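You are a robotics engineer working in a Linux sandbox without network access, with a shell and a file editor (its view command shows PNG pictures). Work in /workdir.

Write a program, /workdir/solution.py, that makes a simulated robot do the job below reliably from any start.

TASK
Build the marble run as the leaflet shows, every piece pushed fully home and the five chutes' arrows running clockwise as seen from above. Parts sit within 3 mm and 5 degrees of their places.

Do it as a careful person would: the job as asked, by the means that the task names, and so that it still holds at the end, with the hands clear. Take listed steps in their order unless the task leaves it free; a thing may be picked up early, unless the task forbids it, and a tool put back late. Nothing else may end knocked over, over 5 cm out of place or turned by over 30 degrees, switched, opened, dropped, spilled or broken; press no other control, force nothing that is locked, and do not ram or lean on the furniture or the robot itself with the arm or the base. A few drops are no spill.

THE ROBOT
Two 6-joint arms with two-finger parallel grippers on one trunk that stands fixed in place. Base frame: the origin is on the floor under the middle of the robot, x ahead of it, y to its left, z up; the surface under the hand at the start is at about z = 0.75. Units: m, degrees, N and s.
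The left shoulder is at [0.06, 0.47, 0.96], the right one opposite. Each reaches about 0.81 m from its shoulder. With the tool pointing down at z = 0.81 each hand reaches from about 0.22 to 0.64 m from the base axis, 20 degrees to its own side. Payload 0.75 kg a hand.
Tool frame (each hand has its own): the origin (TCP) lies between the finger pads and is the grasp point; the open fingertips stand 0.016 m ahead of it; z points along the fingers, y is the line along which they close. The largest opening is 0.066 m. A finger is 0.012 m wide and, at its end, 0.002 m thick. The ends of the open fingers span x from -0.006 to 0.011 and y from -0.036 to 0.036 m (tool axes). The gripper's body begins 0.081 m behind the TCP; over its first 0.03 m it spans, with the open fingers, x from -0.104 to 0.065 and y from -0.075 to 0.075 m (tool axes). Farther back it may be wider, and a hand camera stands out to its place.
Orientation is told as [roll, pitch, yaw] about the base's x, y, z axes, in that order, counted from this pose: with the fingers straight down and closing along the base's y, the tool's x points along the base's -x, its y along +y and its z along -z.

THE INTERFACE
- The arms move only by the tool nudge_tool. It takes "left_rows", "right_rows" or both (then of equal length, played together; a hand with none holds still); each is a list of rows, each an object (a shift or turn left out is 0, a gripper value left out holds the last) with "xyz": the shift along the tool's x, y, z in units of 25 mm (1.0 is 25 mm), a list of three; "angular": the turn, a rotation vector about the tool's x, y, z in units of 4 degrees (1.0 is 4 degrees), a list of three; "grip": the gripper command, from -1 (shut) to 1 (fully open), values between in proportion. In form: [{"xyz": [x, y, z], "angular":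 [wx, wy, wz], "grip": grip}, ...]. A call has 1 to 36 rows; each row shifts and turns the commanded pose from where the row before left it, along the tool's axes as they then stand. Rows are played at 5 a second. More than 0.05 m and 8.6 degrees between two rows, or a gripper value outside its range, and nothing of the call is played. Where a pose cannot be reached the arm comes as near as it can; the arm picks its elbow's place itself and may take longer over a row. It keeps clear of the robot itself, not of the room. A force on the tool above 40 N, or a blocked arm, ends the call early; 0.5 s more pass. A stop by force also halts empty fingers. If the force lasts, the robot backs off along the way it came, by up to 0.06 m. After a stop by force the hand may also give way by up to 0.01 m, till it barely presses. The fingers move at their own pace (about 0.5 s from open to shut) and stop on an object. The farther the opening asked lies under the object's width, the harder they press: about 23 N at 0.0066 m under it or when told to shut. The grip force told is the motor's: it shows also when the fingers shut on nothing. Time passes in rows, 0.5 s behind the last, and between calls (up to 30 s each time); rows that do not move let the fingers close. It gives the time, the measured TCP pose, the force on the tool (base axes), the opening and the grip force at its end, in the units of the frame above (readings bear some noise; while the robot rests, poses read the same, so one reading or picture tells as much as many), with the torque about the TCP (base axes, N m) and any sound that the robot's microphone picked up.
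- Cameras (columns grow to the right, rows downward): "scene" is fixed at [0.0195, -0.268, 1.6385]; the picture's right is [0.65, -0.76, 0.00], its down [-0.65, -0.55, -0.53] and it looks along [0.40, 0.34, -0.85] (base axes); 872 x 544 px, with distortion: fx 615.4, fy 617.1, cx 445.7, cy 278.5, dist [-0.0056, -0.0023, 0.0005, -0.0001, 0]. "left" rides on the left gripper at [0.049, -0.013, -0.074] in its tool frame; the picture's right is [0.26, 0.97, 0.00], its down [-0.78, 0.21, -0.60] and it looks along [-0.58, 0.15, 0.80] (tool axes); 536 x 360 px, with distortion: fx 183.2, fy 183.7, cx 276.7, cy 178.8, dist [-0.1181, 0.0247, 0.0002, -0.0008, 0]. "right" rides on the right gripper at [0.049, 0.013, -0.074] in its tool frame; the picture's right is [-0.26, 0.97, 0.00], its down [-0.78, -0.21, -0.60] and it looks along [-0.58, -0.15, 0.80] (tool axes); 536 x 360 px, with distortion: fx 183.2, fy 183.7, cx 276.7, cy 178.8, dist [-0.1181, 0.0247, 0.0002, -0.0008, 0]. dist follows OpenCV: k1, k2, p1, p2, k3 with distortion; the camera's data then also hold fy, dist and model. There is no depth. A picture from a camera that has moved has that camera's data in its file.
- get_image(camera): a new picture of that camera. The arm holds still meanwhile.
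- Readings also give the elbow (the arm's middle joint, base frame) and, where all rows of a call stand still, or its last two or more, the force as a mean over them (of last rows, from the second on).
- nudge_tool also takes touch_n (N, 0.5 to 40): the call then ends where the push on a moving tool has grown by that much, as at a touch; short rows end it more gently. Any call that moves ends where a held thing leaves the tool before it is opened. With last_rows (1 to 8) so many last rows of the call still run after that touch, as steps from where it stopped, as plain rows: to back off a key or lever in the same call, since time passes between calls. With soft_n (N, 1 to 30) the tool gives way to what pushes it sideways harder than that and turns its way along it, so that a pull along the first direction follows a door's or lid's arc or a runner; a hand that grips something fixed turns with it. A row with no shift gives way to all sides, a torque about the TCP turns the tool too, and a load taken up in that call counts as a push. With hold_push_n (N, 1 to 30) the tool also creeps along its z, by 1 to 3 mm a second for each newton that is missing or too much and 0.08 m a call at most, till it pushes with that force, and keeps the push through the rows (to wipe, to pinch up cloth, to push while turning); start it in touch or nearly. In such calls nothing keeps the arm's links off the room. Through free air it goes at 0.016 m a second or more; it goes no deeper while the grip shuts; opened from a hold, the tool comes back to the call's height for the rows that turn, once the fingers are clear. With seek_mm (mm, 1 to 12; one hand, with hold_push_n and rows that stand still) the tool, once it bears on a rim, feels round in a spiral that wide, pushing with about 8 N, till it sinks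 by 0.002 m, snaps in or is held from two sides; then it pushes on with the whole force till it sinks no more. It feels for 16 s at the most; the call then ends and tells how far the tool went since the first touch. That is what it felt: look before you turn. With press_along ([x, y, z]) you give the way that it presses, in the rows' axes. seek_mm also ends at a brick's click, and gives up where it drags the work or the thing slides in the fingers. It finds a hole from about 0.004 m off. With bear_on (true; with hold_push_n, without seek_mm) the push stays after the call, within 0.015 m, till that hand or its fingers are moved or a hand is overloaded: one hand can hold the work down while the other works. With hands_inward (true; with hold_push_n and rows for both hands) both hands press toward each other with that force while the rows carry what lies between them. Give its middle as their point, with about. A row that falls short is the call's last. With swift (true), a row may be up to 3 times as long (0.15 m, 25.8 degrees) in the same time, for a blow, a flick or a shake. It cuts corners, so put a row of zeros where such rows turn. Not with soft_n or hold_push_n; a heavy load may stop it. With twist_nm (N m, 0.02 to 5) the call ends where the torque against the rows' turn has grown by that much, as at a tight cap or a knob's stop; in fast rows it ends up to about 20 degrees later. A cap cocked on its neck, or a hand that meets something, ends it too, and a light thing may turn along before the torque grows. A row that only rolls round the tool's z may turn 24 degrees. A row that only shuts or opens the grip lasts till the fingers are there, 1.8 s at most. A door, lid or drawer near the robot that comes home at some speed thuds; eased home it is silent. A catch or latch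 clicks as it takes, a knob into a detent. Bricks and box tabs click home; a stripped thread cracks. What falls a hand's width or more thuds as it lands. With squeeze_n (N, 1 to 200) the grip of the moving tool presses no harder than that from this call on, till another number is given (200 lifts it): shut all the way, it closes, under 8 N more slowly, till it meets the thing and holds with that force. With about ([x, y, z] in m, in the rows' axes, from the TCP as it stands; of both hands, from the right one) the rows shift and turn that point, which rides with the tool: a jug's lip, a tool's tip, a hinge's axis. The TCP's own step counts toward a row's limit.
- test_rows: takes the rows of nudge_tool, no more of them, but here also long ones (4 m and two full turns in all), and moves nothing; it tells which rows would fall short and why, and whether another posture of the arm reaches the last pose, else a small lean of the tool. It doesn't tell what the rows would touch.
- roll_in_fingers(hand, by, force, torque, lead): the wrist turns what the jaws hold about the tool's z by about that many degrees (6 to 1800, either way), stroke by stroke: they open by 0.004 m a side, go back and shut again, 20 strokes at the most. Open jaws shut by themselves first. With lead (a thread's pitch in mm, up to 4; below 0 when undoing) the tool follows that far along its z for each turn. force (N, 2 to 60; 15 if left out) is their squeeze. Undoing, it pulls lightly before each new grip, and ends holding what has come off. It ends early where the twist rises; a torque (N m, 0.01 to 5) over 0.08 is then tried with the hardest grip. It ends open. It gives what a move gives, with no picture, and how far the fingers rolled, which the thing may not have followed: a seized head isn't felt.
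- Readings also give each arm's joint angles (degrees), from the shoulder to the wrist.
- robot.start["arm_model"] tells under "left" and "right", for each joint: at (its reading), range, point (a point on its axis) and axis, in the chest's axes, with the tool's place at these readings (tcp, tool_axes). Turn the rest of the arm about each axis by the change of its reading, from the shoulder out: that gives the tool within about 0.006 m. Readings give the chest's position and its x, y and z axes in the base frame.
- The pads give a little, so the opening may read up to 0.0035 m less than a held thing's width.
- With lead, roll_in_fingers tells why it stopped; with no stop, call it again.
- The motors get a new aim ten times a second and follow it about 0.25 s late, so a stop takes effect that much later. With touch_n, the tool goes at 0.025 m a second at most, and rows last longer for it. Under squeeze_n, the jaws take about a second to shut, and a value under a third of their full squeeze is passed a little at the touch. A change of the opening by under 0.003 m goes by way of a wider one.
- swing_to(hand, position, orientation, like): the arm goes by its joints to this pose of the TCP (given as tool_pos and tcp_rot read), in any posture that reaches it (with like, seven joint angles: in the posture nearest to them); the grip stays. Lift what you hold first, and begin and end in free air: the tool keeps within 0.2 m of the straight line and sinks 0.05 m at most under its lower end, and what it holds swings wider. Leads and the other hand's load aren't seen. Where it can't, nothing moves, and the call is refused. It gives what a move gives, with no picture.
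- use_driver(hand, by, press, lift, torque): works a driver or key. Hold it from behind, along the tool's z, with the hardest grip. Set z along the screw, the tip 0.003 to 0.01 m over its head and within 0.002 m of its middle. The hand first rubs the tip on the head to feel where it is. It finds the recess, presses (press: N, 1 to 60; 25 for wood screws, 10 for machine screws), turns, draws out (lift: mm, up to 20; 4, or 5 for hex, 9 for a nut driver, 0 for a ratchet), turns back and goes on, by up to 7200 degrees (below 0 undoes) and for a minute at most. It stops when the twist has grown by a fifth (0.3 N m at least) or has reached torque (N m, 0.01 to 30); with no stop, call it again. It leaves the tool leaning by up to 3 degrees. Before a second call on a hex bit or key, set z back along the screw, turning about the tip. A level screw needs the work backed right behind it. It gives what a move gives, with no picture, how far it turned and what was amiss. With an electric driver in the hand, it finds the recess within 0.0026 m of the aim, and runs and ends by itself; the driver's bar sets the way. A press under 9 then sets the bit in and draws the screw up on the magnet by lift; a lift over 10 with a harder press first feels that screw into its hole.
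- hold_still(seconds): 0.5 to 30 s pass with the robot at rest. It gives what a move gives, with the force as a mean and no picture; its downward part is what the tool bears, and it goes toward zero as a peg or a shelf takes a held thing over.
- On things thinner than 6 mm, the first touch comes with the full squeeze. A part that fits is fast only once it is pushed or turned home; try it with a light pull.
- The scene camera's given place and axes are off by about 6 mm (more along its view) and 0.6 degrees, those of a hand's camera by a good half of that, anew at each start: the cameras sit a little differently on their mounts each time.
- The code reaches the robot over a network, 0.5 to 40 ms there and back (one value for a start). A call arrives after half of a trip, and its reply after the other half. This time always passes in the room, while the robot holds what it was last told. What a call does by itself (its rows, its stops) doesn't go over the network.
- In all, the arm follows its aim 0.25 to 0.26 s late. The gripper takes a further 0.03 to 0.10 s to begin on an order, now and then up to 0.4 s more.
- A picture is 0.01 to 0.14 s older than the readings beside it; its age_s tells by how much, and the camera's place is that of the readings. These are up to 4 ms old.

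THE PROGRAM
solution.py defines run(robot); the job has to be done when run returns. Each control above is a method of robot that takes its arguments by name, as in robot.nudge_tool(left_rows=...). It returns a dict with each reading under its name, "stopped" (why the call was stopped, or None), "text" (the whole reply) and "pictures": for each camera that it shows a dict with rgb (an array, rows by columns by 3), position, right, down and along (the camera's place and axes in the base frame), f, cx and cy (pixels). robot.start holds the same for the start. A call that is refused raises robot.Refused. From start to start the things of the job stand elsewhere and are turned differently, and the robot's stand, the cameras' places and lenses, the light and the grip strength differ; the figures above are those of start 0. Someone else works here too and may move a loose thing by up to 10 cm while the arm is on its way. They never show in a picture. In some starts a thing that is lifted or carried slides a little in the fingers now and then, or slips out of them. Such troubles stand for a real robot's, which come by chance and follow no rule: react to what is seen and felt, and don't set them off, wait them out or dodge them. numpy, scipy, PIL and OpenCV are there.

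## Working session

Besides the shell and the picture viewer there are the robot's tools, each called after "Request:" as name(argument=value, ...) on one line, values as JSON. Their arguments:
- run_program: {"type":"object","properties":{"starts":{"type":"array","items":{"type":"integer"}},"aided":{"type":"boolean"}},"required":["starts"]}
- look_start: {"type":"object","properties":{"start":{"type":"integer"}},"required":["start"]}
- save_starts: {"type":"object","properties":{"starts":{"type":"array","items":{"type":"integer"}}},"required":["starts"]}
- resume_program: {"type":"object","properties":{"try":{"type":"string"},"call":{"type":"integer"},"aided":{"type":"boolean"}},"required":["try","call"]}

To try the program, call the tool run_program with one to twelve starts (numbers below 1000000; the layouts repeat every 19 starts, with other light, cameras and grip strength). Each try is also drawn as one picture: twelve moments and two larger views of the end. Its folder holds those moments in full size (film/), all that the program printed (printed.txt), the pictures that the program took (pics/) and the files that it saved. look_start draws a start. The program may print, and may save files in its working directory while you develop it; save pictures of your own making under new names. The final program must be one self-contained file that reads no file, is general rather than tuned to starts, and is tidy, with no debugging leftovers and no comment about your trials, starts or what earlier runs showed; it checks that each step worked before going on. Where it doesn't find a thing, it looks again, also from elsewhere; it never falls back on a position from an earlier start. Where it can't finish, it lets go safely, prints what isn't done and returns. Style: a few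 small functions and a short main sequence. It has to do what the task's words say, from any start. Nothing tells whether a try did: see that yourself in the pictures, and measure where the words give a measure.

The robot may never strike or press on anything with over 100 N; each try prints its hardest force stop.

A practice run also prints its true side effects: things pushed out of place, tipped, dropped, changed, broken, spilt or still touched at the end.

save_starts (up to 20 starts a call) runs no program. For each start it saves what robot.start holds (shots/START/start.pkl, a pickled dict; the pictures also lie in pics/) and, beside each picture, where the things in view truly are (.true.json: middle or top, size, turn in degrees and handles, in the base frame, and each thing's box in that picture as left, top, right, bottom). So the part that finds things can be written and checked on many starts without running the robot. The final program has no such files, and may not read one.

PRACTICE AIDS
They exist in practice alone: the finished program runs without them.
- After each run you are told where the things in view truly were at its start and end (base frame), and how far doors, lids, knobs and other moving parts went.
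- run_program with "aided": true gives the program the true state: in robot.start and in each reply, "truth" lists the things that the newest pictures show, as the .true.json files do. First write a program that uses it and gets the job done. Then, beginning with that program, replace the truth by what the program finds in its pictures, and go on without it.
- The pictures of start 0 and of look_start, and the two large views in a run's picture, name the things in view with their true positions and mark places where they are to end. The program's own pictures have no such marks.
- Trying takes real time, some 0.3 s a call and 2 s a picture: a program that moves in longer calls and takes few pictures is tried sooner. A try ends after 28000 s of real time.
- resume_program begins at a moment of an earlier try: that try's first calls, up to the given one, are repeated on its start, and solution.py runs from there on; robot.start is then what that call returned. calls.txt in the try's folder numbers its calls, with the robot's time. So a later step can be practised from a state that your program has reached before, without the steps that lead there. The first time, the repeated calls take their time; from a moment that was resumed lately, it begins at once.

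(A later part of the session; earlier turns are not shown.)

```bash
cd /workdir && ls; wc -l src/*.py; cat build.py; cat xdev.py
```

```text
__pycache__
a1.txt
a2.txt
a3.txt
build.py
cal1.pkl
cal1.py
cal2.py
cal3.py
cb.py
cc.py
close.pkl
col.py
core.py
cov.py
cov1.pkl
cov2.pkl
cov2.py
cov3.pkl
cov4.pkl
d1.txt
d2.txt
det.py
dev.py
dv.py
ed.py
fg.py
fing.pkl
fing.py
fing2.py
fing3.py
fit0.py
fit1.py
fr.py
fr2.py
g1.py
g2.py
hb.py
hy.py
hy2.py
hy3.py
kin.py
lf.py
lf2.py
notes.txt
pics
pl.py
pl2.py
pl3.py
runs
sh.py
shots
solution.py
sp.py
sp2.py
sp3.py
sp4.py
src
src_017
st.py
st2.py
start0
t1.py
t2.py
t3.py
t4.py
tr.py
tt.py
util.py
v
vt.py
x1.py
x2.py
x3.py
x4.py
x5.py
xdev.py
zz.py
   84 src/p1_geometry.py
  254 src/p2_shapes.py
  181 src/p3_vision.py
  239 src/p4_arm.py
   96 src/p5_survey.py
  110 src/p6_pieces.py
  115 src/p7_scene.py
  223 src/p8_plan.py
  267 src/p9_work.py
 1569 total
import sys,glob,re
parts=sorted(glob.glob('/workdir/src/p*.py'))
text='\n\n'.join(open(p).read().rstrip('\n')+'\n' for p in parts)
open('/workdir/core.py','w').write(text+"\n\ndef note(*a,**k):\n    if VERBOSE: print(*a)\nVERBOSE=[]\ndef G(a,b,c=None): return gap(a,b,b[:3,3] if c is None else c)/np.repeat([MM,DEG],3)\n")
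if len(sys.argv)>1:
    if sys.argv[1]=='final': text=re.sub(r'^ *note\(.*\n','',text,flags=re.M)
    else: text+=''.join('\n\n'+open(a).read() for a in sys.argv[1:])
    open('/workdir/solution.py','w').write(text)
import pickle,time,sys,traceback
np.set_printoptions(suppress=True,precision=1,linewidth=220,legacy="1.25")
NOTES=open('notes.txt','w');SPY=[]
def note(*a):
    if str(a[0]).strip() not in ('identify','find'): print(SPY[0].n if SPY else '',*a,file=NOTES,flush=True)
def G(a,b,c=None): return gap(a,b,b[:3,3] if c is None else c)/np.repeat([MM,DEG],3)
class Spy:
    def __init__(s,robot): s.r=robot;s.start=robot.start;s.Refused=robot.Refused;s.truth=robot.start.get('truth');s.n=0;s.f=open('log.pkl','wb');s.scene=None;SPY.append(s)
    def __getattr__(s,k):
        def f(**kw):
            o=getattr(s.r,k)(**kw);s.n+=1
            if k=='get_image': s.truth=o.get('truth')
            extra=[l for l in o['text'].split('\n') if l and not l.startswith(('left_','right_','time_s','chest','left joints','right joints','taken'))]
            if extra: note('   #',extra)
            return o
        return f
_look,_run,_init,_sb=Arm.look,run,Scene.__init__,Setback.__init__
def look(a):
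    v=_look(a);r=a.robot;s=r.scene;B=lambda L:[(b.kind,b.pose) for b in L]
    pic=dict(v.picture,rgb=cv2.imencode('.png',v.picture['rgb'],[cv2.IMWRITE_PNG_COMPRESSION,1])[1])
    pickle.dump(dict(tag='look',n=r.n,arm=a.name,q=a.q,errors=a.errors,pic=pic,pose=v.pose,tool=a.pose,opening=a.opening,truth=r.truth,held=B([a.held] if a.load else []),tower=s and B(s.tower),loose=s and B(s.loose),board=s and s.board.pose),r.f);r.f.flush()
    return v
def init(s,*a): _init(s,*a);SPY[0].scene=s
def sb(s,*a): _sb(s,*a);note('SETBACK',*a)
Arm.look,Scene.__init__,Setback.__init__=look,init,sb
def run(robot):
    try: _run(Spy(robot))
    except Exception: print(traceback.format_exc()[-700:])
    print('calls',SPY[0].n,'cpu',round(time.process_time()))
```

```bash
cd /workdir && cat src/p1*.py src/p2*.py src/p3*.py
```

```text
"""Builds the marble run of the leaflet with two arms.

Each arm first calibrates itself against the base plate and its board. The
pieces are then found with the hand cameras and, in the leaflet's order, picked
up, set over their sockets by sight, pushed home and checked.
"""
import contextlib
import functools
import itertools
from collections import Counter, namedtuple

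import cv2
import numpy as np
from scipy.spatial import ConvexHull

MM = 1e-3
DEG = np.pi / 180
X, Y, Z = np.eye(3)


# ------------------------------------------------------------------ geometry

def unit(v):
    return v / np.maximum(np.linalg.norm(v, axis=-1, keepdims=True), 1e-12)


def rotation(vector):
    return cv2.Rodrigues(np.asarray(vector, float))[0]


def rotation_vector(matrix):
    return cv2.Rodrigues(np.ascontiguousarray(matrix))[0].ravel()


def frame(axes=np.eye(3), origin=(0, 0, 0)):
    pose = np.eye(4)
    pose[:3, :3], pose[:3, 3] = axes, origin
    return pose


def inverse(pose):
    return frame(pose[:3, :3].T, -pose[:3, 3] @ pose[:3, :3])


def apply(pose, points):
    return np.asarray(points) @ pose[:3, :3].T + pose[:3, 3]


def apply_each(poses, points):
    return points @ poses[:, :3, :3].transpose(0, 2, 1) + poses[:, None, :3, 3]


def shifted(pose, by):
    return frame(origin=by) @ pose


def twist(motion, centre):
    """The rigid motion that shifts `centre` by motion[:3] and turns about it by motion[3:]."""
    turn = rotation(motion[3:])
    return frame(turn, centre - turn @ centre + motion[:3])


def gap(goal, pose, centre):
    """The twist about `centre` that takes `pose` to `goal`."""
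    change = goal @ inverse(pose)
    return np.r_[apply(change, centre) - centre, rotation_vector(change[:3, :3])]


def spread(shift_mm, turn_deg):
    """The covariance of a twist, from its standard deviations."""
    return np.diag(np.r_[np.ones(3) * shift_mm * MM, np.ones(3) * turn_deg * DEG] ** 2)


def angle_between(a, b):
    return np.arccos(np.clip(unit(a) @ unit(b), -1, 1))


def heading(vector):
    return np.arctan2(vector[1], vector[0])


def tool_axes(azimuth, tilt, bank=0.0):
    """Fingers down, then banked sideways, tilted forward and turned to face `azimuth`."""
    return rotation(azimuth * Z) @ rotation(-tilt * Y) @ rotation(bank * X) @ np.diag([-1.0, 1, -1])
# -------------------------------------------------------------------- shapes

FACES = 18


class Shape:
    """Convex solids and visible edges of a thing. Built in mm, held in m.

    A piece has its spigots at `posts` along x, is held at one of its `holds`
    (x, height, radius, distance ahead of the TCP) and can lie on a table rolled
    about x by one of its `rests`.
    """

    def __init__(self, middle=(0, 0, 22), posts=(0,), holds=(), rests=()):
        self.middle = np.array(middle) * MM
        self.posts = np.outer(posts, X) * MM
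        self.holds, self.rests = np.array(holds) * MM, np.array(rests) * DEG
        self.round = len(posts) == 1
        self.solids = np.zeros((0, FACES, 4))
        self.edges = np.zeros((0, 4, 3))
        self.skin, self.core = np.zeros((2, 0, 3))
        self.cones, self.parts = [], []

    def add_edges(self, points, tangents, face_a=Z, face_b=-Z):
        """An edge shows where just one of its two faces looks at the camera."""
        rows = np.stack(np.broadcast_arrays(points * MM, tangents, face_a, face_b), 1)
        self.edges = np.vstack([self.edges, rows])
        return self

    def _add_solid(self, planes, skin):
        planes = np.resize(planes, (FACES, 4)) * [1, 1, 1, MM]
        self.solids = np.vstack([self.solids, planes[None]])
        self.skin = np.vstack([self.skin, skin * MM])
        self.parts.append(len(self.skin))
        self.core = np.vstack([self.core, (0.7 * skin + 0.3 * skin.mean(0)) * MM])
        return self

    def line(self, a, b, step=3):
        points = stations(a, b, step)
        return self.add_edges((points[1:] + points[:-1]) / 2, unit(points[1] - points[0]))

    def polygon(self, corners, step=3):
        for a, b in zip(corners, [*corners[1:], corners[0]]):
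            self.line(a, b, step)
        return self

    def ring(self, centre, radius):
        out = circle(int(2 * radius))
        return self.add_edges(centre + radius * out, np.cross(Z, out))

    def block(self, corners):
        corners = np.array(corners, float)
        hull = ConvexHull(corners)
        pairs = {tuple(sorted(p)) for s in hull.simplices for p in itertools.combinations(s, 2)}
        skin = np.vstack([stations(corners[a], corners[b], 12) for a, b in pairs])
        return self._add_solid(np.unique(hull.equations.round(5), axis=0), np.unique(skin, axis=0))

    def box(self, xs, ys, zs):
        return self.block(list(itertools.product(xs, ys, zs)))

    def lathe(self, x, profile):
        """A solid of revolution; the profile lists (radius, height) from the foot up."""
        profile = np.array([(0, profile[0][1]), *profile, (0, profile[-1][1])], float)
        normals = unit(np.diff(profile, axis=0))[:, ::-1] * [1, -1]
        for (r, z), a, b in zip(profile[1:], normals, normals[1:]):
            if a[0] * b[1] > a[1] * b[0]:
                out = circle(int(2 * r) + 1)
                self.add_edges([x, 0, z] + r * out, np.cross(Z, out),
                                a[0] * out + a[1] * Z, b[0] * out + b[1] * Z)
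        out = circle(FACES - 2)
        for (r0, z0), (r1, z1), n in zip(profile, profile[1:], normals):
            if z1 > z0:
                side, low, high = n[0] * out + n[1] * Z, [x, 0, z0] + r0 * out, [x, 0, z1] + r1 * out
                planes = np.vstack([np.c_[side, -(side * low).sum(1)], [0, 0, 1, -z1], [0, 0, -1, z0]])
                self._add_solid(planes, np.vstack([low, high]))
                self.cones.append(np.array([x, r0, z0, r1, z1]) * MM)
        return self

    def outline(self, eye):
        """Points and tangents of the edges and contours that face `eye`."""
        points, tangents, face_a, face_b = self.edges.transpose(1, 0, 2)
        sight = eye - points
        shown = (sight * face_a).sum(1) * (sight * face_b).sum(1) < 0
        points, tangents = [points[shown]], [tangents[shown]]
        for x, r0, z0, r1, z1 in self.cones:
            ratio = (r0 + (r1 - r0) * (eye[2] - z0) / (z1 - z0)) / (np.hypot(eye[0] - x, eye[1]) + 1e-9)
            for side in (-1, 1) if abs(ratio) < 0.97 else ():
                angle = heading(eye - x * X) + side * np.arccos(ratio)
                out = np.array([np.cos(angle), np.sin(angle), 0])
                limb = stations([x, 0, z0] + r0 * out, [x, 0, z1] + r1 * out, 3 * MM)
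                points.append((limb[1:] + limb[:-1]) / 2)
                tangents.append(unit(np.diff(limb, axis=0)))
        return np.vstack(points), np.vstack(tangents)


def circle(count):
    angles = np.arange(count) * 2 * np.pi / count
    return np.stack([np.cos(angles), np.sin(angles), 0 * angles], 1)


def stations(a, b, step):
    return np.linspace(a, b, int(np.ceil(np.linalg.norm(np.subtract(b, a)) / step)) + 1)


class Body:
    """A shape at a pose."""

    def __init__(self, shape, pose, kind=None):
        self.shape, self.pose, self.kind = shape, pose, kind

    def at(self, pose):
        return Body(self.shape, pose, self.kind)

    @property
    def centre(self):
        return apply(self.pose, self.shape.middle)

    @property
    def axis(self):
        return self.pose[:3, 2]

    @property
    def solids(self):
        return self.shape.solids @ inverse(self.pose)

    @property
    def skin(self):
        return apply(self.pose, self.shape.skin)

    @property
    def posts(self):
        return apply(self.pose, self.shape.posts)

    def outline(self, eye):
        points, tangents = self.shape.outline(apply(inverse(self.pose), eye))
        return apply(self.pose, points), tangents @ self.pose[:3, :3].T


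class Assembly:
    """Several bodies taken as one shape."""

    def __init__(self, bodies, middle):
        self.bodies, self.middle = bodies, middle
        self.solids = np.vstack([body.solids for body in bodies])

    def outline(self, eye):
        return [np.vstack(rows) for rows in zip(*(body.outline(eye) for body in self.bodies))]


SPIGOT = [(13.2, 0.3), (13.2, 8), (16, 8)]
COLUMN_HOLDS = [(28, 16, 7), (36, 16, 7), (42, 16, 7), (2.5, 13.2, 13)]


def add_column(shape, x):
    return shape.lathe(x, SPIGOT + [(16, 44)]).ring((x, 0, 44), 13.55)


def add_trough(shape, xs, floors, tops):
    ends = list(zip(xs, floors, tops))
    for side in (-1, 1):
        for level, face in ((1, -Z), (2, Z)):
            a, b = [np.array([end[0], side * 11, end[level]], float) for end in ends]
            shape.add_edges(stations(a, b, 3)[1:-1], unit(b - a), side * Y, face)
        shape.block([(x, side * y, z) for x, *zs in ends for y in (8.8, 11) for z in zs])
    return shape.block([(x, y, floor + z) for x, floor, _ in ends for y in (-11, 11) for z in (0, 2.2)])


def chute_shape():
    shape = Shape(posts=(-50, 50), holds=[(x, *hold) for x in (-50, 50) for hold in COLUMN_HOLDS], rests=(0, 90, -90, 180))
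    half_arrow = [(-21.5, 2.4), (9, 2.4), (9, 6.7)]
    arrow = half_arrow + [(21.5, 0)] + [(x, -y) for x, y in half_arrow[::-1]]
    shape.polygon([(x, y, 14.6 - 0.072 * x) for x, y in arrow], 2)
    return add_trough(add_column(add_column(shape, -50), 50), (-38, 38), (15, 9.5), (27, 21.6))


def dish_shape():
    shape = Shape(middle=(41, 0, 18), posts=(0, 70.7), holds=[(0, *hold) for hold in COLUMN_HOLDS], rests=(0, 90, -90, 180))
    shape.lathe(70.7, SPIGOT[:2] + [(27, 8), (27, 24)]).ring((70.7, 0, 24), 24.5)
    return add_trough(add_column(shape, 0), (12, 46), (14.5, 10.5), (28.7, 23.2))


def funnel_shape():
    shape = Shape(middle=(0, 0, 27), holds=[(0, 38, 28, 7), (0, 36, 28, 13.5)], rests=(0, 67, 95, 180))
    return shape.lathe(0, SPIGOT + [(16, 20), (28, 34.2), (28, 44)]).ring((0, 0, 44), 26)


def spire_shape():
    return Shape(middle=(0, 0, 16), holds=[(0, 17.5, 16, 10)], rests=(0, 118)).lathe(0, SPIGOT + [(16, 18.5), (1.7, 44)])


def rectangle(xs, ys, z):
    return [(xs[i], ys[j], z) for i, j in ((0, 0), (0, 1), (1, 1), (1, 0))]


def add_board(shape):
    xs, ys = (-190, 100), (-340, 340)
    return shape.box(xs, ys, (-6, -0.4)).polygon(rectangle(xs, ys, -0.4), 6)


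def plate_shape():
    sides = np.array([-77.8, 77.8])
    shape = Shape(middle=(0, 0, 16)).box(sides, sides, (0, 15.6))
    for x, y in [(0, 0), *itertools.product((-50, 50), repeat=2)]:
        shape.ring((x, y, 15.3), 13.5)
    return shape.polygon(rectangle(sides, sides, 15.6)).polygon(rectangle(sides, sides, 0.6), 6)


def mirrored(points, opening):
    """The points of one finger, for both fingers."""
    return [(np.array(points) + opening / MM / 2 * Y) * [1, side, 1] for side in (-1, 1)]


@functools.cache
def finger_shape(opening):
    tip = [(x, y, 15.3) for x in (-1.5, 8.7) for y in (0, 2)]
    root = [(x, y, -45) for x in (-22, 21) for y in (6, 25)]
    knuckle = [(x, y, z) for x, z in ((23, -42), (26, -50), (19, -62), (19, -81), (-19, -81), (-26, -56), (-22, -45))
               for y in (6, 29)]
    shape = Shape()
    for corners in mirrored(tip + root, opening) + mirrored(knuckle, opening):
        shape.block(corners)
    return shape


@functools.cache
def finger_points(opening):
    tip = [(x, y, 16) for x in (-2, 9) for y in (0, 2.5)]
    root, back = ([(x, y, z) for x in (-23, 23) for y in (6, 27)] for z in (-45, -81))
    return np.vstack(mirrored(np.vstack([*np.linspace(tip, root, 11), *np.linspace(root, back, 3)]), opening)) * MM


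def lattice(xs, ys, zs, step=20):
    return np.array(list(itertools.product(*(stations(*ends, step) for ends in (xs, ys, zs))))) * MM


def finger_outline(opening):
    """The fingers' contour as their own camera sees it."""
    shape = Shape(middle=(0, 0, -10))
    contour = [(19.1, 22.2, -36), (9.2, 0.9, 13), (8.1, 0.1, 15), (-1.3, -0.15, 14.3), (-24, 6.3, -50)]
    for back, outer, near, far, inner in mirrored(contour, opening):
        shape.line(back, outer, 2).line(near, far, 1).line(far, inner, 2)
    return shape


# The hand behind the fingers: camera, mast, rail and motor.
HAND_POINTS = np.vstack([
    lattice((32, 65), (-30, 30), (-66, -66)), lattice((-104, -44), (-30, 30), (-81, -135), 28),
    lattice((65, 65), (-30, 30), (-85, -105)), lattice((-28, 28), (-75, 75), (-81, -105), 28),
    lattice((-40, 40), (-40, 40), (-125, -230), 40)])
CHUTES = ("blue", "red", "yellow", "purple", "orange")
SHAPES = dict.fromkeys(CHUTES, chute_shape()) | {
    "dish": dish_shape(), "funnel": funnel_shape(), "spire": spire_shape(),
    "tube": add_column(Shape(holds=[(0, 28, 16, 7), (0, 36, 16, 7), (0, 16, 16, 13)], rests=(0, 90, 180)), 0),
}
# -------------------------------------------------------------------- vision

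# Ranges of hue (degrees), saturation and brightness (the board's is 1).
COLOURS = {
    "board": (115, 165, 0.2, 0.7, 0.2, 9),
    "wood": (22, 38, 0.36, 0.66, 0.95, 9),
    "red": (-11, 11, 0.5, 1, 0.15, 9),
    "orange": (12, 32, 0.66, 1, 0.25, 9),
    "yellow": (35, 64, 0.56, 1, 0.25, 9),
    "dish": (168, 198, 0.42, 1, 0.2, 9),
    "blue": (205, 232, 0.42, 1, 0.25, 9),
    "purple": (255, 302, 0.3, 1, 0.25, 9),
    "funnel": (315, 347, 0.35, 1, 0.3, 9),
    "tube": (-12, 348, 0, 0.15, 0.72, 9),
    "spire": (-12, 348, 0, 0.22, 0, 0.58),
}
BOARD_RGB = np.array([0.66, 1.0, 0.79], np.float32)

Fit = namedtuple("Fit", "body information share count")


def hidden(points, eye, solids):
    """Which points lie behind one of the convex solids, as seen from `eye`."""
    normals = solids[..., :3].astype(np.float32)
    start = (solids[..., :3] @ eye + solids[..., 3] + 0.55 * MM).astype(np.float32)[..., None]
    rate = normals @ (points - eye).T.astype(np.float32)
    with np.errstate(divide="ignore", invalid="ignore"):
        crossing = -start / rate
    enter = np.where(rate < 0, crossing, 0).max(1)
    leave = np.where(rate >= 0, crossing, 1).min(1)
    return (np.maximum(enter, 0) < np.minimum(leave, 1)).any(0)


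class View:
    """A picture, the pose of its camera and the pixels that the fingers cover."""

    def __init__(self, picture, pose, fingers):
        self.picture, self.pose = picture, pose
        rgb = cv2.GaussianBlur(picture["rgb"].astype(np.float32) / 255, (0, 0), 0.6)
        self.lab = cv2.cvtColor(rgb, cv2.COLOR_RGB2Lab)
        self.labels = self._classify(rgb)
        self.covered = self.silhouette([fingers] if fingers else [], 7)
        cv2.rectangle(self.covered, (0, 0), self.covered.shape[::-1], 1, 7)
        self.directions = self._edge_directions()

    @staticmethod
    def _classify(rgb):
        hue, saturation, value = cv2.split(cv2.cvtColor(rgb, cv2.COLOR_RGB2HSV))
        board = (hue > 115) & (hue < 168) & (saturation > 0.2) & (saturation < 0.5) & (value > 0.15)
        reference = np.median(rgb[board], 0) if board.sum() > 500 else BOARD_RGB / 2
        hue, saturation, value = cv2.split(cv2.cvtColor(rgb * (BOARD_RGB / reference), cv2.COLOR_RGB2HSV))
        hue = (hue + 12) % 360 - 12
        labels = np.zeros(hue.shape, np.uint8)
        for label, (h0, h1, s0, s1, v0, v1) in enumerate(COLOURS.values(), 1):
            labels[(hue >= h0) & (hue <= h1) & (saturation >= s0) & (saturation <= s1)
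                   & (value >= v0) & (value <= v1)] = label
        return labels

    def _edge_directions(self):
        dx, dy = cv2.Sobel(self.lab, -1, 1, 0) / 8, cv2.Sobel(self.lab, -1, 0, 1) / 8
        xx, xy, yy = (cv2.transform(a * b, np.ones((1, 3))) for a, b in ((dx, dx), (dx, dy), (dy, dy)))
        weight = 1000.0 * (1 - self.covered) / (xx + yy + 6)
        return np.dstack([(xx - yy) * weight, 2 * xy * weight]).astype(np.int16)

    def silhouette(self, bodies, border=3):
        mask = np.zeros(self.labels.shape, np.uint8)
        for body in bodies:
            for corners in np.split(body.skin, body.shape.parts[:-1]):
                corners = corners[(corners - self.eye) @ self.pose[:3, 2] > 4 * MM]
                if len(corners):
                    hull = cv2.convexHull(self.pixels(corners).clip(-3000, 3000).round().astype(np.int32))
                    cv2.polylines(cv2.fillConvexPoly(mask, hull, 1), [hull], True, 1, border)
        return mask

    @property
    def eye(self):
        return self.pose[:3, 3]

    def mask(self, colour):
        return (self.labels == list(COLOURS).index(colour) + 1).astype(np.float32)

    def pixels(self, points):
        p = self.picture
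        local = (points - self.eye) @ self.pose[:3, :3]
        depth = np.maximum(local[..., 2], 1e-4)
        x, y = local[..., 0] / depth, local[..., 1] / depth
        k1, k2, p1, p2, k3 = p.get("dist", np.zeros(5))
        r2 = np.minimum(x * x + y * y, 6)
        gain = 1 + r2 * (k1 + r2 * (k2 + r2 * k3)) + 2 * np.clip(p1 * y + p2 * x, -0.1, 0.1)
        return np.stack([p["f"] * (x * gain + p2 * r2) + p["cx"],
                         p.get("fy", p["f"]) * (y * gain + p1 * r2) + p["cy"]], -1)

    @staticmethod
    def sample(image, pixels, outside=0, how=cv2.INTER_LINEAR):
        return cv2.remap(image, pixels.clip(-9, 9999).astype(np.float32), None, how, borderValue=outside)

    def shows(self, points, obstacles):
        """Which points are in the picture, clear of the fingers and of the obstacles."""
        if not len(points):
            return np.zeros(0, bool)
        shown = self.sample(self.covered, self.pixels(points)[None], 1, cv2.INTER_NEAREST)[0] == 0
        if obstacles and shown.any():
            shown[shown] = ~hidden(points[shown], self.eye, np.vstack([b.solids for b in obstacles]))
        return shown

    def edges(self, body, others):
        """The visible edge points of a body: pixels, normals, pixel motion per twist, weights."""
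        points, tangents = body.outline(self.eye)
        shown = self.shows(points, [body, *others])
        points, tangents = points[shown], tangents[shown]
        pixels = self.pixels(points)
        slope = np.stack([(self.pixels(points + 1e-5 * e) - pixels) * 1e5 for e in (X, Y, Z)], 2)
        along = (slope @ tangents[..., None])[..., 0]
        motion = np.concatenate([slope, np.cross((points - body.centre)[:, None], slope)], 2)
        return pixels, unit(along)[:, ::-1] * [1, -1], motion, np.minimum(np.linalg.norm(along, axis=1) * MM, 1)

    def nearest_edges(self, pixels, normals, reach):
        """How far along each normal the picture has an edge, and how clear that is."""
        steps = np.arange(-reach - 1, reach + 1.01, 0.5)
        profile = self.sample(self.lab, pixels[:, None] + steps[:, None] * normals[:, None], how=cv2.INTER_LANCZOS4)
        slope = np.linalg.norm(profile[:, 2:] - profile[:, :-2], axis=2)
        before, here, after, steps = slope[:, :-2], slope[:, 1:-1], slope[:, 2:], steps[2:-2]
        merit = np.where((here >= before) & (here > after), np.sqrt(here) * np.exp(-0.5 * (steps / reach) ** 2), 0)
        best = np.arange(len(pixels)), merit.argmax(1)
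        a, b, c = before[best], here[best], after[best]
        offset = steps[best[1]] + np.clip(0.25 * (a - c) / np.minimum(a - 2 * b + c, -1e-6), -0.5, 0.5)
        direction = unit(self.sample(self.directions, (pixels + offset[:, None] * normals)[None])[0].astype(float))
        aligned = (direction * doubled(normals)).sum(1) > 0.6
        return offset, (merit[best] > 0) * aligned * b * b / (b * b + 3)


def doubled(normals):
    """Directions with their angle doubled, so that opposite ones are alike."""
    return np.stack([normals[:, 0] ** 2 - normals[:, 1] ** 2, 2 * normals[:, 0] * normals[:, 1]], 1)


def search_pose(views, body, doubt, others=(), tries=900):
    """Moves a body, within the covariance `doubt`, to where the pictures' edges match it best."""
    random = np.random.default_rng(0)
    root = np.linalg.cholesky(doubt + 1e-14 * np.eye(6))
    sights = [(view, view.edges(body, others)) for view in views]
    sights = [(view, [a[::len(a) // 150 + 1] for a in edges]) for view, edges in sights if len(edges[0])]
    total = sum(edges[3].sum() for _, edges in sights)
    best = np.zeros((1, 6))
    for blur, width in ((2.5, 1.2), (2.0, 0.45), (1.3, 0.18), (0.8, 0.07)):
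        guesses = np.vstack([best, best[random.integers(len(best), size=tries)] + random.normal(0, width, (tries, 6))])
        score = -0.002 * (guesses ** 2).sum(1)
        for view, (pixels, normals, motion, weights) in sights:
            moved = pixels + (guesses @ root.T @ motion.reshape(-1, 6).T).reshape(len(guesses), -1, 2)
            found = view.sample(cv2.GaussianBlur(view.directions, (0, 0), blur), moved)
            score += found.reshape(len(guesses), -1) @ (doubled(normals) * weights[:, None]).ravel() / total / 1000
        best = guesses[np.argsort(-score)[:12]]
    return body.at(twist(root @ best[0], body.centre) @ body.pose)


def refine_pose(views, body, doubt, others=(), reaches=(3, 2, 1.5, 1.5), prior=None):
    """Fits a body's edges to the pictures; `share` tells how many of them were found."""
    prior = body.pose if prior is None else prior
    stiffness = np.linalg.inv(doubt + 1e-14 * np.eye(6))
    for reach in reaches:
        rows = []
        for view in views:
            pixels, normals, motion, weights = view.edges(body, others)
            if len(pixels):
                rows.append(np.c_[(motion * normals[..., None]).sum(1), *view.nearest_edges(pixels, normals, reach), weights])
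        if not rows:
            return Fit(body, np.zeros((6, 6)), 0.0, 0.0)
        rows = np.vstack(rows)
        slopes, (offsets, clarity, weights) = rows[:, :6], rows[:, 6:].T
        pull, step = stiffness @ gap(prior, body.pose, body.centre), np.zeros(6)
        for _ in range(4):
            trust = weights * clarity / (1 + ((offsets - slopes @ step) / (0.3 * reach)) ** 2)
            information = slopes.T @ (slopes * trust[:, None])
            step = np.linalg.solve(information + stiffness, slopes.T @ (trust * offsets) + pull)
        body = body.at(twist(step, body.centre) @ body.pose)
    found = (abs(offsets - slopes @ step) < 0.9) & (clarity > 0.25)
    return Fit(body, information, weights @ found / weights.sum(), weights.sum())


def locate(views, body, doubt, others=()):
    return refine_pose(views, search_pose(views, body, doubt, others), doubt, others, prior=body.pose)
```

```bash
cd /workdir && cat src/p4*.py src/p5*.py src/p6*.py
```

```text
# ---------------------------------------------------------------------- arms

UPPER_ARM, FOREARM, HAND, ELBOW_SET = 0.30585, 0.30, 0.1997, 11.23 * DEG
JOINT_LOW = np.array([-170, -95, 20, -150, 11, -168]) * DEG
JOINT_HIGH = np.array([170, 68, 158, 150, 120, 168]) * DEG
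STIFFNESS = np.array([90, 280, 270, 30, 130, 30])
REST = np.array([0, -2, 102, 0, 80, 0]) * DEG
WIDE = 66 * MM
# Unknowns of an arm: joint offsets, its foot's twist, its camera's twist.
CALIBRATION_SPREAD = np.r_[np.array([0.5, 0.5, 0.5, 3.5, 1.8, 0.8]) * DEG,
                           np.array([20, 20, 4]) * MM, np.array([0.5, 0.5, 3]) * DEG,
                           np.array([4, 4, 5]) * MM, np.array([0.4, 0.4, 0.4]) * DEG]


class Setback(Exception):
    """A step didn't work out."""


class Arm:
    """One arm. Poses are true ones: readings corrected by the calibration."""

    def __init__(self, robot, name):
        self.robot, self.name = robot, name
        self.side = 1 if name == "left" else -1
        self.shoulder = np.array([0.06, 0.47 * self.side, 0.96])
        along, right = np.array([-0.5767, 0.1528 * self.side, 0.8025]), np.array([0.2561 * self.side, 0.9667, 0])
        self.nominal_mount = frame(unit(np.array([right, np.cross(along, right), along])).T,
                                   [0.0487, -0.013 * self.side, -0.0742])
        self.sightings = {}
        self.covariance = np.diag(CALIBRATION_SPREAD ** 2)
        self._set_errors(np.zeros(18))
        self._read(robot.start)
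        self.aim, self.direction, self.trim = None, np.ones(6), np.zeros((2, 6))
        self.load = None

    # Kinematics

    def chain(self, q):
        """The tool's nominal pose, and the twist of the tool for a turn of each joint."""
        upper = rotation(q[0] * Z) @ rotation((q[1] + ELBOW_SET) * Y)
        fore = upper @ rotation((q[2] - ELBOW_SET) * Y) @ rotation(q[3] * Z)
        tool = fore @ rotation(q[4] * Y) @ rotation(q[5] * Z)
        elbow = self.shoulder + UPPER_ARM * upper[:, 2]
        wrist = elbow + FOREARM * fore[:, 2]
        tip = wrist + HAND * tool[:, 2]
        axes = np.array([Z, upper[:, 1], upper[:, 1], fore[:, 2], fore[:, 1], tool[:, 2]])
        levers = tip - np.array([self.shoulder, self.shoulder, elbow, wrist, wrist, wrist])
        return frame(tool, tip), np.c_[np.cross(axes, levers), axes]

    def tool_at(self, q):
        return self.foot @ self.chain(q + self.errors[:6])[0]

    def joints_for(self, poses):
        """The joint readings for one pose or for many; nan where out of reach."""
        poses = inverse(self.foot) @ poses
        x, y, z = (poses[..., :3, 3] - HAND * poses[..., :3, 2] - self.shoulder).T
        with np.errstate(invalid="ignore"):
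            bend = np.arccos((x * x + y * y + z * z - UPPER_ARM ** 2 - FOREARM ** 2) / (2 * UPPER_ARM * FOREARM))
        waist = np.arctan2(y, x)
        lean = np.arctan2(np.hypot(x, y), z) - np.arctan2(FOREARM * np.sin(bend), UPPER_ARM + FOREARM * np.cos(bend))
        across = np.stack([-np.sin(waist), np.cos(waist), 0 * x], -1)
        along = np.stack([np.cos(waist) * np.sin(lean + bend), np.sin(waist) * np.sin(lean + bend), np.cos(lean + bend)], -1)
        m = np.stack([np.cross(across, along), across, along], -2) @ poses[..., :3, :3]
        return np.stack([waist, lean - ELBOW_SET, bend + ELBOW_SET, np.arctan2(m[..., 1, 2], m[..., 0, 2]),
                         np.arccos(m[..., 2, 2].clip(-1, 1)), np.arctan2(m[..., 2, 1], -m[..., 2, 0])], -1) - self.errors[:6]

    def leeway(self, poses):
        """The smallest distance of a joint from its limits; negative where out of reach."""
        q = self.joints_for(poses)
        return np.nan_to_num(np.minimum(q - JOINT_LOW, JOINT_HIGH - q).min(-1), nan=-1)

    def forearm(self, postures):
        """Points under the forearm, for each of the postures."""
        waist, lean, bend = postures.T[:3, :, None, None] + self.errors[:3, None, None, None]
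        along, across, _ = lattice((60, 300), (-40, 40), (0, 0), 40).T[:, :, None]
        out = np.cos(waist) * X + np.sin(waist) * Y
        elbow = UPPER_ARM * (np.sin(lean + ELBOW_SET) * out + np.cos(lean + ELBOW_SET) * Z)
        points = elbow + along * (np.sin(lean + bend) * out + np.cos(lean + bend) * Z) + across * np.cross(Z, out)
        return apply(self.foot, self.shoulder + points - 0.04 * Z)

    @property
    def pose(self):
        return self.tool_at(self.q)

    # Calibration

    def _set_errors(self, errors):
        self.errors = errors
        self.foot = twist(errors[6:12], self.shoulder)
        self.mount = twist(errors[12:], self.nominal_mount[:3, 3]) @ self.nominal_mount

    def camera_at(self, q):
        """The camera's pose; without q, its pose on the tool."""
        return self.mount if q is None else self.tool_at(q) @ self.mount

    def _sensitivity(self, q, centre):
        errors, camera, columns = self.errors, self.camera_at(q), []
        for change in np.eye(18) * 1e-3:
            self._set_errors(errors + change)
            columns.append(gap(self.camera_at(q), camera, centre) * 1e3)
        self._set_errors(errors)
        return np.array(columns).T

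    def sight(self, view, q, body, floor):
        """Finds a body of known place in a view, and corrects the calibration by it."""
        if self.sightings.pop(view, None):
            self._recalibrate()
        view.pose, slopes = self.camera_at(q), self._sensitivity(q, body.centre)
        doubt = slopes @ self.covariance @ slopes.T + 16 * floor
        fit = refine_pose([view], locate([view], body, doubt).body, spread(30, 10), reaches=(5, 3, 2, 1.5, 1.5))
        if fit.share > 0.6 and fit.count > 60:
            noise = np.linalg.inv(fit.information + np.eye(6)) + floor
            self.sightings[view] = q, body, inverse(view.pose) @ fit.body.pose, np.linalg.inv(noise)
            self._recalibrate()

    def _recalibrate(self):
        for lenient in (True, False):
            normal = np.diag(CALIBRATION_SPREAD ** -2.0)
            pull = -normal @ self.errors
            for q, body, seen, information in self.sightings.values():
                slopes, miss = self._sensitivity(q, body.centre), gap(body.pose, self.camera_at(q) @ seen, body.centre)
                weighted = slopes.T @ information / (1 if lenient else 1 + miss @ information @ miss / 60)
                normal, pull = normal + weighted @ slopes, pull + weighted @ miss
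            self.covariance = np.linalg.inv(normal)
            self._set_errors(self.errors + self.covariance @ pull)

    # Readings

    def _read(self, reply):
        roll, pitch, yaw = np.array(reply[self.name + "_tcp_rot"]) * DEG
        pose = frame(tool_axes(yaw, -pitch, roll), reply[self.name + "_tool_pos"])
        q = np.delete(reply[self.name + "_joint angles"], 2) * DEG * [-self.side, 1, 1, -self.side, 1, -self.side]
        rough, twists = self.chain(q)
        slopes = twists * np.repeat([15, 1], 3)
        miss = gap(pose, rough, rough[:3, 3]) * np.repeat([15, 1], 3)
        self.q = q + np.linalg.solve(slopes @ slopes.T + np.eye(6), slopes @ miss)
        self.opening = reply[self.name + "_gripper_width"]
        self.stopped = reply.get("stopped")

    def _call(self, control, **arguments):
        try:
            self._read(control(**arguments))
        except self.robot.Refused as refusal:
            raise Setback(refusal) from refusal

    def look(self):
        picture = self.robot.get_image(camera=self.name)["pictures"][self.name]
        return View(picture, self.camera_at(self.q), Body(finger_shape(round(self.opening, 3)), self.pose))

    # Motion

    def lead(self, q, direction):
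        """How far the command has to lead each joint, against its weight and friction."""
        pose, twists = self.chain(q)
        shoulder, elbow = -twists[1, 2], -twists[2, 2]
        overhang = pose[:2, 2] @ [np.cos(q[0]), np.sin(q[0])] * HAND
        elbow_load = 10.0 * (elbow - overhang) + 2.7 * overhang
        shoulder_load = elbow_load + 17.6 * (shoulder - elbow)
        sag = np.array([0, -0.178 * shoulder_load, -0.17 * elbow_load, 0, -overhang, 0])
        friction = np.array([0.13, 0.15 + 0.107 * shoulder_load, 0.28, 0.08, 0.15, 0.1])
        return (sag + friction * direction) * DEG + np.where(direction > 0, *self.trim)

    def swing(self, q):
        """Goes to a posture in free air; this also makes the commanded pose known."""
        self.aim = self.aims_for([q])[0]
        pose = self.chain(self.aim)[0]
        axes = pose[:3, :3] * [-1, 1, -1]
        angles = np.array([np.arctan2(axes[2, 1], axes[2, 2]), -np.arcsin(axes[2, 0]), heading(axes[:, 0])]) / DEG
        like = np.insert(self.aim / DEG * [-self.side, 1, 1, -self.side, 1, -self.side], 2, 0)
        self._call(self.robot.swing_to, hand=self.name, position=pose[:3, 3].tolist(),
                   orientation=angles.tolist(), like=like.tolist())

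    def command(self, aims, opening=None, **options):
        """Plays commanded postures, one a row unless they are too far apart."""
        aims = [q for a, b in itertools.pairwise([self.aim, *aims])
                for q in np.linspace(a, b, self.strides(a, b, 0.04, 7 * DEG) + 1)[1:]]
        for start in range(0, len(aims), 36):
            poses = [self.chain(q)[0] for q in [self.aim, *aims[start:start + 36]]]
            steps = [inverse(a) @ b for a, b in zip(poses, poses[1:])]
            rows = [{"xyz": (s[:3, 3] / 0.025).tolist(), "angular": (rotation_vector(s[:3, :3]) / DEG / 4).tolist()}
                    for s in steps]
            if opening is not None:
                rows[0]["grip"] = float(np.clip(2 * opening / WIDE - 1, -1, 1))
            self._call(self.robot.nudge_tool, **{self.name + "_rows": rows}, **options)
            self.aim = aims[start + len(rows) - 1]
            if self.stopped or abs(self.aim - self.q).max() > 6 * DEG:
                reason = self.stopped or "the arm fell short"
                self.swing(self.q)
                raise Setback(reason)

    def aims_for(self, postures, force=(0, 0, 0)):
        """Commands that move through the postures while the tool pushes with the force."""
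        aims, last = [], self.q
        for q in postures:
            moves = abs(q - last) > 0.04 * DEG
            self.direction, last = np.where(moves, np.sign(q - last), self.direction), np.where(moves, q, last)
            aims.append(q + self.lead(q, self.direction) + self.chain(q)[1][:, :3] @ force / STIFFNESS)
        return aims

    def strides(self, start, end, length, angle):
        """Into how many steps of at most this length and angle a move has to be cut."""
        motion = (end - start) @ self.chain((start + end) / 2)[1]
        return int(max(np.linalg.norm(motion[:3]) / length, np.linalg.norm(motion[3:]) / angle,
                       abs(end - start).max() / angle / 1.5)) + 1

    def follow(self, waypoints, pace=1.0, opening=None, **options):
        """Moves through postures, slowing at each."""
        postures = []
        for start, end in itertools.pairwise([self.q, *waypoints]):
            shares = np.linspace(0, 1, self.strides(start, end, 0.02 * pace, 4 * DEG * pace) + 1)[1:]
            postures += list(start + np.outer(shares - 0.1 * np.sin(2 * np.pi * shares), end - start))
        self.command(self.aims_for(postures), opening, **options)

    def posture(self, pose):
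        if self.leeway(pose) < -6 * DEG:
            raise Setback("a pose is out of reach")
        return self.joints_for(pose)

    def settle(self, pose):
        """Goes to a pose close by in free air, and learns from what it misses it by."""
        q = self.posture(pose)
        self.swing(q)
        self.trim += 0.25 * np.array([self.direction > 0, self.direction < 0]) * (q - self.q)
        self.trim = self.trim.clip(-0.4 * DEG, 0.4 * DEG)

    def ease_to(self, *poses):
        """A short, slow move."""
        self.follow([self.posture(pose) for pose in poses], pace=0.25, touch_n=30)

    def press(self, pose, newtons):
        """Moves toward a pose where the tool may meet something, and bears down there."""
        self.command(self.aims_for([self.posture(pose)] * 2, -newtons * Z), touch_n=30)

    def grip(self, opening):
        self.command([self.aim] * 2, opening)

    @property
    def held(self):
        return self.load.at(self.pose @ self.load.pose)
# -------------------------------------------------------------------- survey

BOARD_TOP, DESK_TOP = 0.756, 0.750
# Tool poses for looking, about the base plate: x, y toward the arm, z, azimuth toward the arm, tilt.
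LOOKING_POSES = [
    (-0.05, 0.06, 0.27, -50, 10), (-0.12, 0.03, 0.15, -5, 25), (-0.08, 0.08, 0.12, -45, 25), (-0.01, 0.12, 0.13, -85, 20),
    (0.03, 0.22, 0.2, -100, 5), (0.03, 0.28, 0.19, 0, 0), (-0.09, 0.32, 0.19, 25, -8), (-0.08, 0.16, 0.19, 5, -3),
    (-0.19, 0.12, 0.19, -15, -5), (-0.19, 0.30, 0.19, 0, -8)]


def posture_near(arm, pose):
    """The posture for a pose, drawn toward the shoulder if need be; None if that doesn't help."""
    for pull in np.arange(0, 0.17, 0.008):
        nearer = shifted(pose, unit((arm.shoulder - pose[:3, 3]) * [1, 1, 0]) * pull)
        if arm.leeway(nearer) > 10 * DEG:
            return arm.joints_for(nearer)
    return None


def ground_grid(xs, ys, z, cell):
    x, y = np.meshgrid(np.arange(*xs, cell), np.arange(*ys, cell), indexing="ij")
    return np.stack([x, y, np.full_like(x, z)], -1)


def find_plate(view):
    """The rough pose of the wooden plate, from its colours; None if it isn't in full view."""
    grid = ground_grid((0.25, 0.85), (-0.45, 0.45), BOARD_TOP + 0.016, 2 * MM)
    wood, red, board = (view.sample(view.mask(c), view.pixels(grid)) for c in ("wood", "red", "board"))
    score = cv2.blur(wood + red / 2, (78, 78)) * (1.6 * cv2.blur(board, (100, 100)) - cv2.blur(board, (78, 78))).clip(0, 0.3)
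    centre = grid.reshape(-1, 3)[score.argmax()]
    near = np.linalg.norm(grid - centre, axis=2) < 0.115
    tab = (red > 0.5) & (np.linalg.norm(grid - centre, axis=2) < 0.085)
    if score.max() < 0.17 or tab.sum() < 100:
        return None
    face = cv2.morphologyEx((((wood > 0.5) & near) | tab).astype(np.uint8), cv2.MORPH_OPEN, np.ones((3, 3)))
    (x, y), size, angle = cv2.minAreaRect(grid[face > 0][:, :2].astype(np.float32))
    if not 0.135 < min(size) <= max(size) < 0.19:
        return None
    quarters = np.round((heading(centre - grid[tab].mean(0)) / DEG - angle) / 90)
    return frame(rotation((angle + 90 * quarters) * DEG * Z), (x, y, BOARD_TOP))


def seek_plate(arms):
    for (x, y), arm in itertools.product([(0.44, 0.18), (0.5, 0.25), (0.36, 0.1), (0.56, 0.3)], arms):
        arm.follow([posture_near(arm, frame(tool_axes(-arm.side * 60 * DEG, 0), (x, arm.side * y, 1.08)))])
        plate = find_plate(arm.look())
        arm.follow([REST])
        if plate is not None:
            return plate
    raise Setback("the base plate isn't in sight")


def tour(arm, scene, shift=(0, 0, 0)):
    """Takes pictures from the looking poses that are free; returns the views with their postures."""
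    shots, heights = {}, scene.heights()
    for x, y, z, azimuth, tilt in LOOKING_POSES:
        spot = frame(tool_axes(arm.side * azimuth * DEG, tilt * DEG), (x, arm.side * y, z))
        posture = posture_near(arm, shifted(scene.board.pose @ spot, shift))
        for q in [] if posture is None else ladder(arm, posture):
            if path_clearance(arm, [q, q], heights) > 15 * MM:
                arm.follow(plan_route(arm, q, heights), opening=WIDE)
                shots[arm.look()] = arm.q
                break
    park(arm, scene)
    return shots


def calibrate(arm, scene, landmark):
    """Learns an arm's errors from pictures of a landmark and of its own fingers; returns the views."""
    shots, arm.sightings = tour(arm, scene), {}
    pictures = [view.picture for view in shots]
    blend = View(dict(pictures[0], rgb=np.mean([picture["rgb"] for picture in pictures], 0)), arm.mount, None)
    arm.sight(blend, None, Body(finger_outline(arm.opening), np.eye(4)), spread(0.3, 0.3))
    for view, q in 2 * list(shots.items()):
        arm.sight(view, q, landmark, spread(0.25, 0.06))
    note("calibrated", arm.name, len(shots), len(arm.sightings), blend in arm.sightings, (arm.errors[:6] / DEG).round(1), (arm.errors[6:9] / MM).round())
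    if blend not in arm.sightings or len(arm.sightings) < 6:
        raise Setback(f"the {arm.name} arm doesn't recognise the base plate")
    for view, q in shots.items():
        view.pose = arm.camera_at(q)
    return list(shots)


def survey(arms):
    """Calibrates the arms by the plate on its board, or else by the plate alone, and finds the pieces."""
    scene = Scene(seek_plate(arms))
    try:
        tours = [calibrate(arm, scene, Body(add_board(plate_shape()), scene.plate.pose)) for arm in arms]
    except Setback:
        for arm in arms:
            park(arm, scene)
        scene.plate = scene.plate.at(seek_plate(arms))
        tours = [calibrate(arm, scene, scene.plate) for arm in arms]
    scene.trunk = scene.trunk.at(arms[0].foot)
    scene.loose += find_pieces(sum(tours, []), scene)
    return scene
# ------------------------------------------------------------ finding pieces

CELL = 4 * MM


def colour_share(views, body, others):
    """How much of the body, where it is in view, shows its colour."""
    points, hits = apply(body.pose, body.shape.core[::2]), [np.zeros(1)]
    for view in views:
        hits.append(view.sample(view.mask(body.kind), view.pixels(points)[None])[0][view.shows(points, others)])
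    return np.concatenate(hits).mean()


def colour_votes(views, grid, known):
    """For each colour and grid point, the share of the views that show that colour there."""
    votes = np.zeros((len(COLOURS) + 1, *grid.shape[:2]), np.float32)
    for view in views:
        blocked = view.covered | view.silhouette(known)
        labels = view.sample(np.where(blocked, 255, view.labels), view.pixels(grid), 255, cv2.INTER_NEAREST)
        nearness = (0.25 / np.linalg.norm(grid - view.eye, axis=2)).clip(0, 1) ** 3
        votes += (labels == np.arange(len(votes))[:, None, None]) * nearness
    ground = votes[:3].sum(0)
    return {kind: own / (0.7 * (own + ground) + 0.3 * votes.sum(0) + 0.3) for kind, own in zip(COLOURS, votes[1:])}


def colour_patches(votes, grid, shape, count):
    """The centres and long directions of the strongest patches in a map of votes."""
    size = (np.ptp(shape.skin[:, 0]) / 2 + 4 * MM) * (1 if shape.round else 1.3)
    votes = ((cv2.morphologyEx(votes, cv2.MORPH_TOPHAT, np.ones((int(2.4 * size / CELL),) * 2)) - 0.25) / 0.4).clip(0, 1)
    for _ in range(count):
        strength = cv2.GaussianBlur(votes, (0, 0), size / CELL / 2.5)
        if strength.max() < 0.03:
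            return
        centre = grid.reshape(-1, 3)[strength.argmax()]
        for _ in range(3):
            near = np.linalg.norm(grid - centre, axis=2) < size + CELL
            centre = np.average(grid[near], 0, votes[near])
        yield centre, heading(np.linalg.eigh(np.cov(grid[near].T, aweights=votes[near], ddof=0))[1][:, 2])
        votes[near] = 0


def resting_poses(shape, centre, yaw):
    """The ways in which a piece may stand or lie around a centre."""
    for roll in shape.rests:
        turns = 2 if not shape.round else 12 if abs(np.sin(roll)) > 0.1 else 1
        for turn in np.arange(turns) * 2 * np.pi / turns:
            axes = rotation((yaw + turn) * Z) @ rotation(roll * X)
            yield frame(axes, centre - axes @ shape.middle)


def doubt_about(body, shift_mm, turn_deg):
    """A covariance for a body's pose, without the spin that a round piece doesn't show."""
    doubt = spread(shift_mm, turn_deg)
    if body.kind and body.shape.round:
        doubt[3:, 3:] -= np.outer(body.axis, body.axis) * (turn_deg * DEG) ** 2 * 0.9999
    return doubt


def best_views(views, centre, others, count=5):
    points = centre + 14 * MM * circle(8)
    worth = [view.shows(points, others).mean() / np.linalg.norm(view.eye - centre) for view in views]
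    return [views[i] for i in np.argsort(worth)[::-1][:count] if worth[i] > 1]


def identify(views, kind, centre, yaw, others):
    """The best fitting pose of a piece near a centre, and how well it fits (0 to 1)."""
    views, shape = best_views(views, centre, others), SHAPES[kind]
    guesses = [Body(shape, pose, kind) for pose in resting_poses(shape, centre, yaw)]
    fits = [locate(views, body, doubt_about(body, 5, 6), others) for body in guesses[:len(shape.posts)]]
    if max(fit.share for fit in fits) < 0.82:
        rough = [refine_pose(views[:4], body, doubt_about(body, 6, 10), reaches=(7, 5, 3, 2)) for body in guesses]
        rough.sort(key=lambda fit: -fit.share)
        fits += [locate(views, fit.body, doubt_about(fit.body, 4, 6), others) for fit in rough[:3]]
    best = max(fits, key=lambda fit: fit.share + 0.03 * fit.body.axis[2])
    note("    identify", [(round(f.share, 2), round(f.body.axis[2], 1)) for f in fits])
    return best.body, best.share * min(1, 0.3 + colour_share(views, best.body, others)) * (best.count > 40)


def find_pieces(views, scene, storey=None):
    """Looks for the missing pieces around the board, or at a storey of the tower; returns those that it finds."""
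    if storey is None:
        grid = apply(scene.board.pose, ground_grid((-0.32, 0.23), (-0.52, 0.52), 16 * MM, CELL))
    else:
        grid = apply(scene.plate.pose, ground_grid((-0.14, 0.14), (-0.14, 0.14), (storey + 0.9) * STOREY, CELL))
    clear = Heights(scene.fixtures).around(grid)[0] < grid[..., 2]
    wanted, known, found = scene.missing, scene.tower[1:] + scene.loose, []
    votes = colour_votes(views, grid, known + [scene.leaflet])
    for kind in sorted(set(wanted), key=list(SHAPES).index):
        count, candidates = wanted.count(kind), []
        for centre, yaw in colour_patches(votes[kind] * clear, grid, SHAPES[kind], 2 * count + 3):
            sure = [body for body, quality in candidates if quality > 0.68]
            if len(sure) < count:
                others = nearby(known + found + sure, centre) + [scene.plate]
                candidates = distinct(candidates + [identify(views, kind, centre, yaw, others)], known + found)
                note("find", kind, centre / MM, [round(c[1], 2) for c in candidates])
        found += [body for body, quality in candidates[:count] if quality > 0.5]
    return found


def distinct(candidates, known):
    """The candidates, best first, without those that take the place of another."""
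    kept = []
    for body, quality in sorted(candidates, key=lambda candidate: -candidate[1]):
        if not nearby(known + [other for other, _ in kept], body.centre, 24 * MM):
            kept.append((body, quality))
    return kept


def nearby(bodies, point, distance=0.15):
    return [body for body in bodies if np.linalg.norm(body.centre - point) < distance]
```

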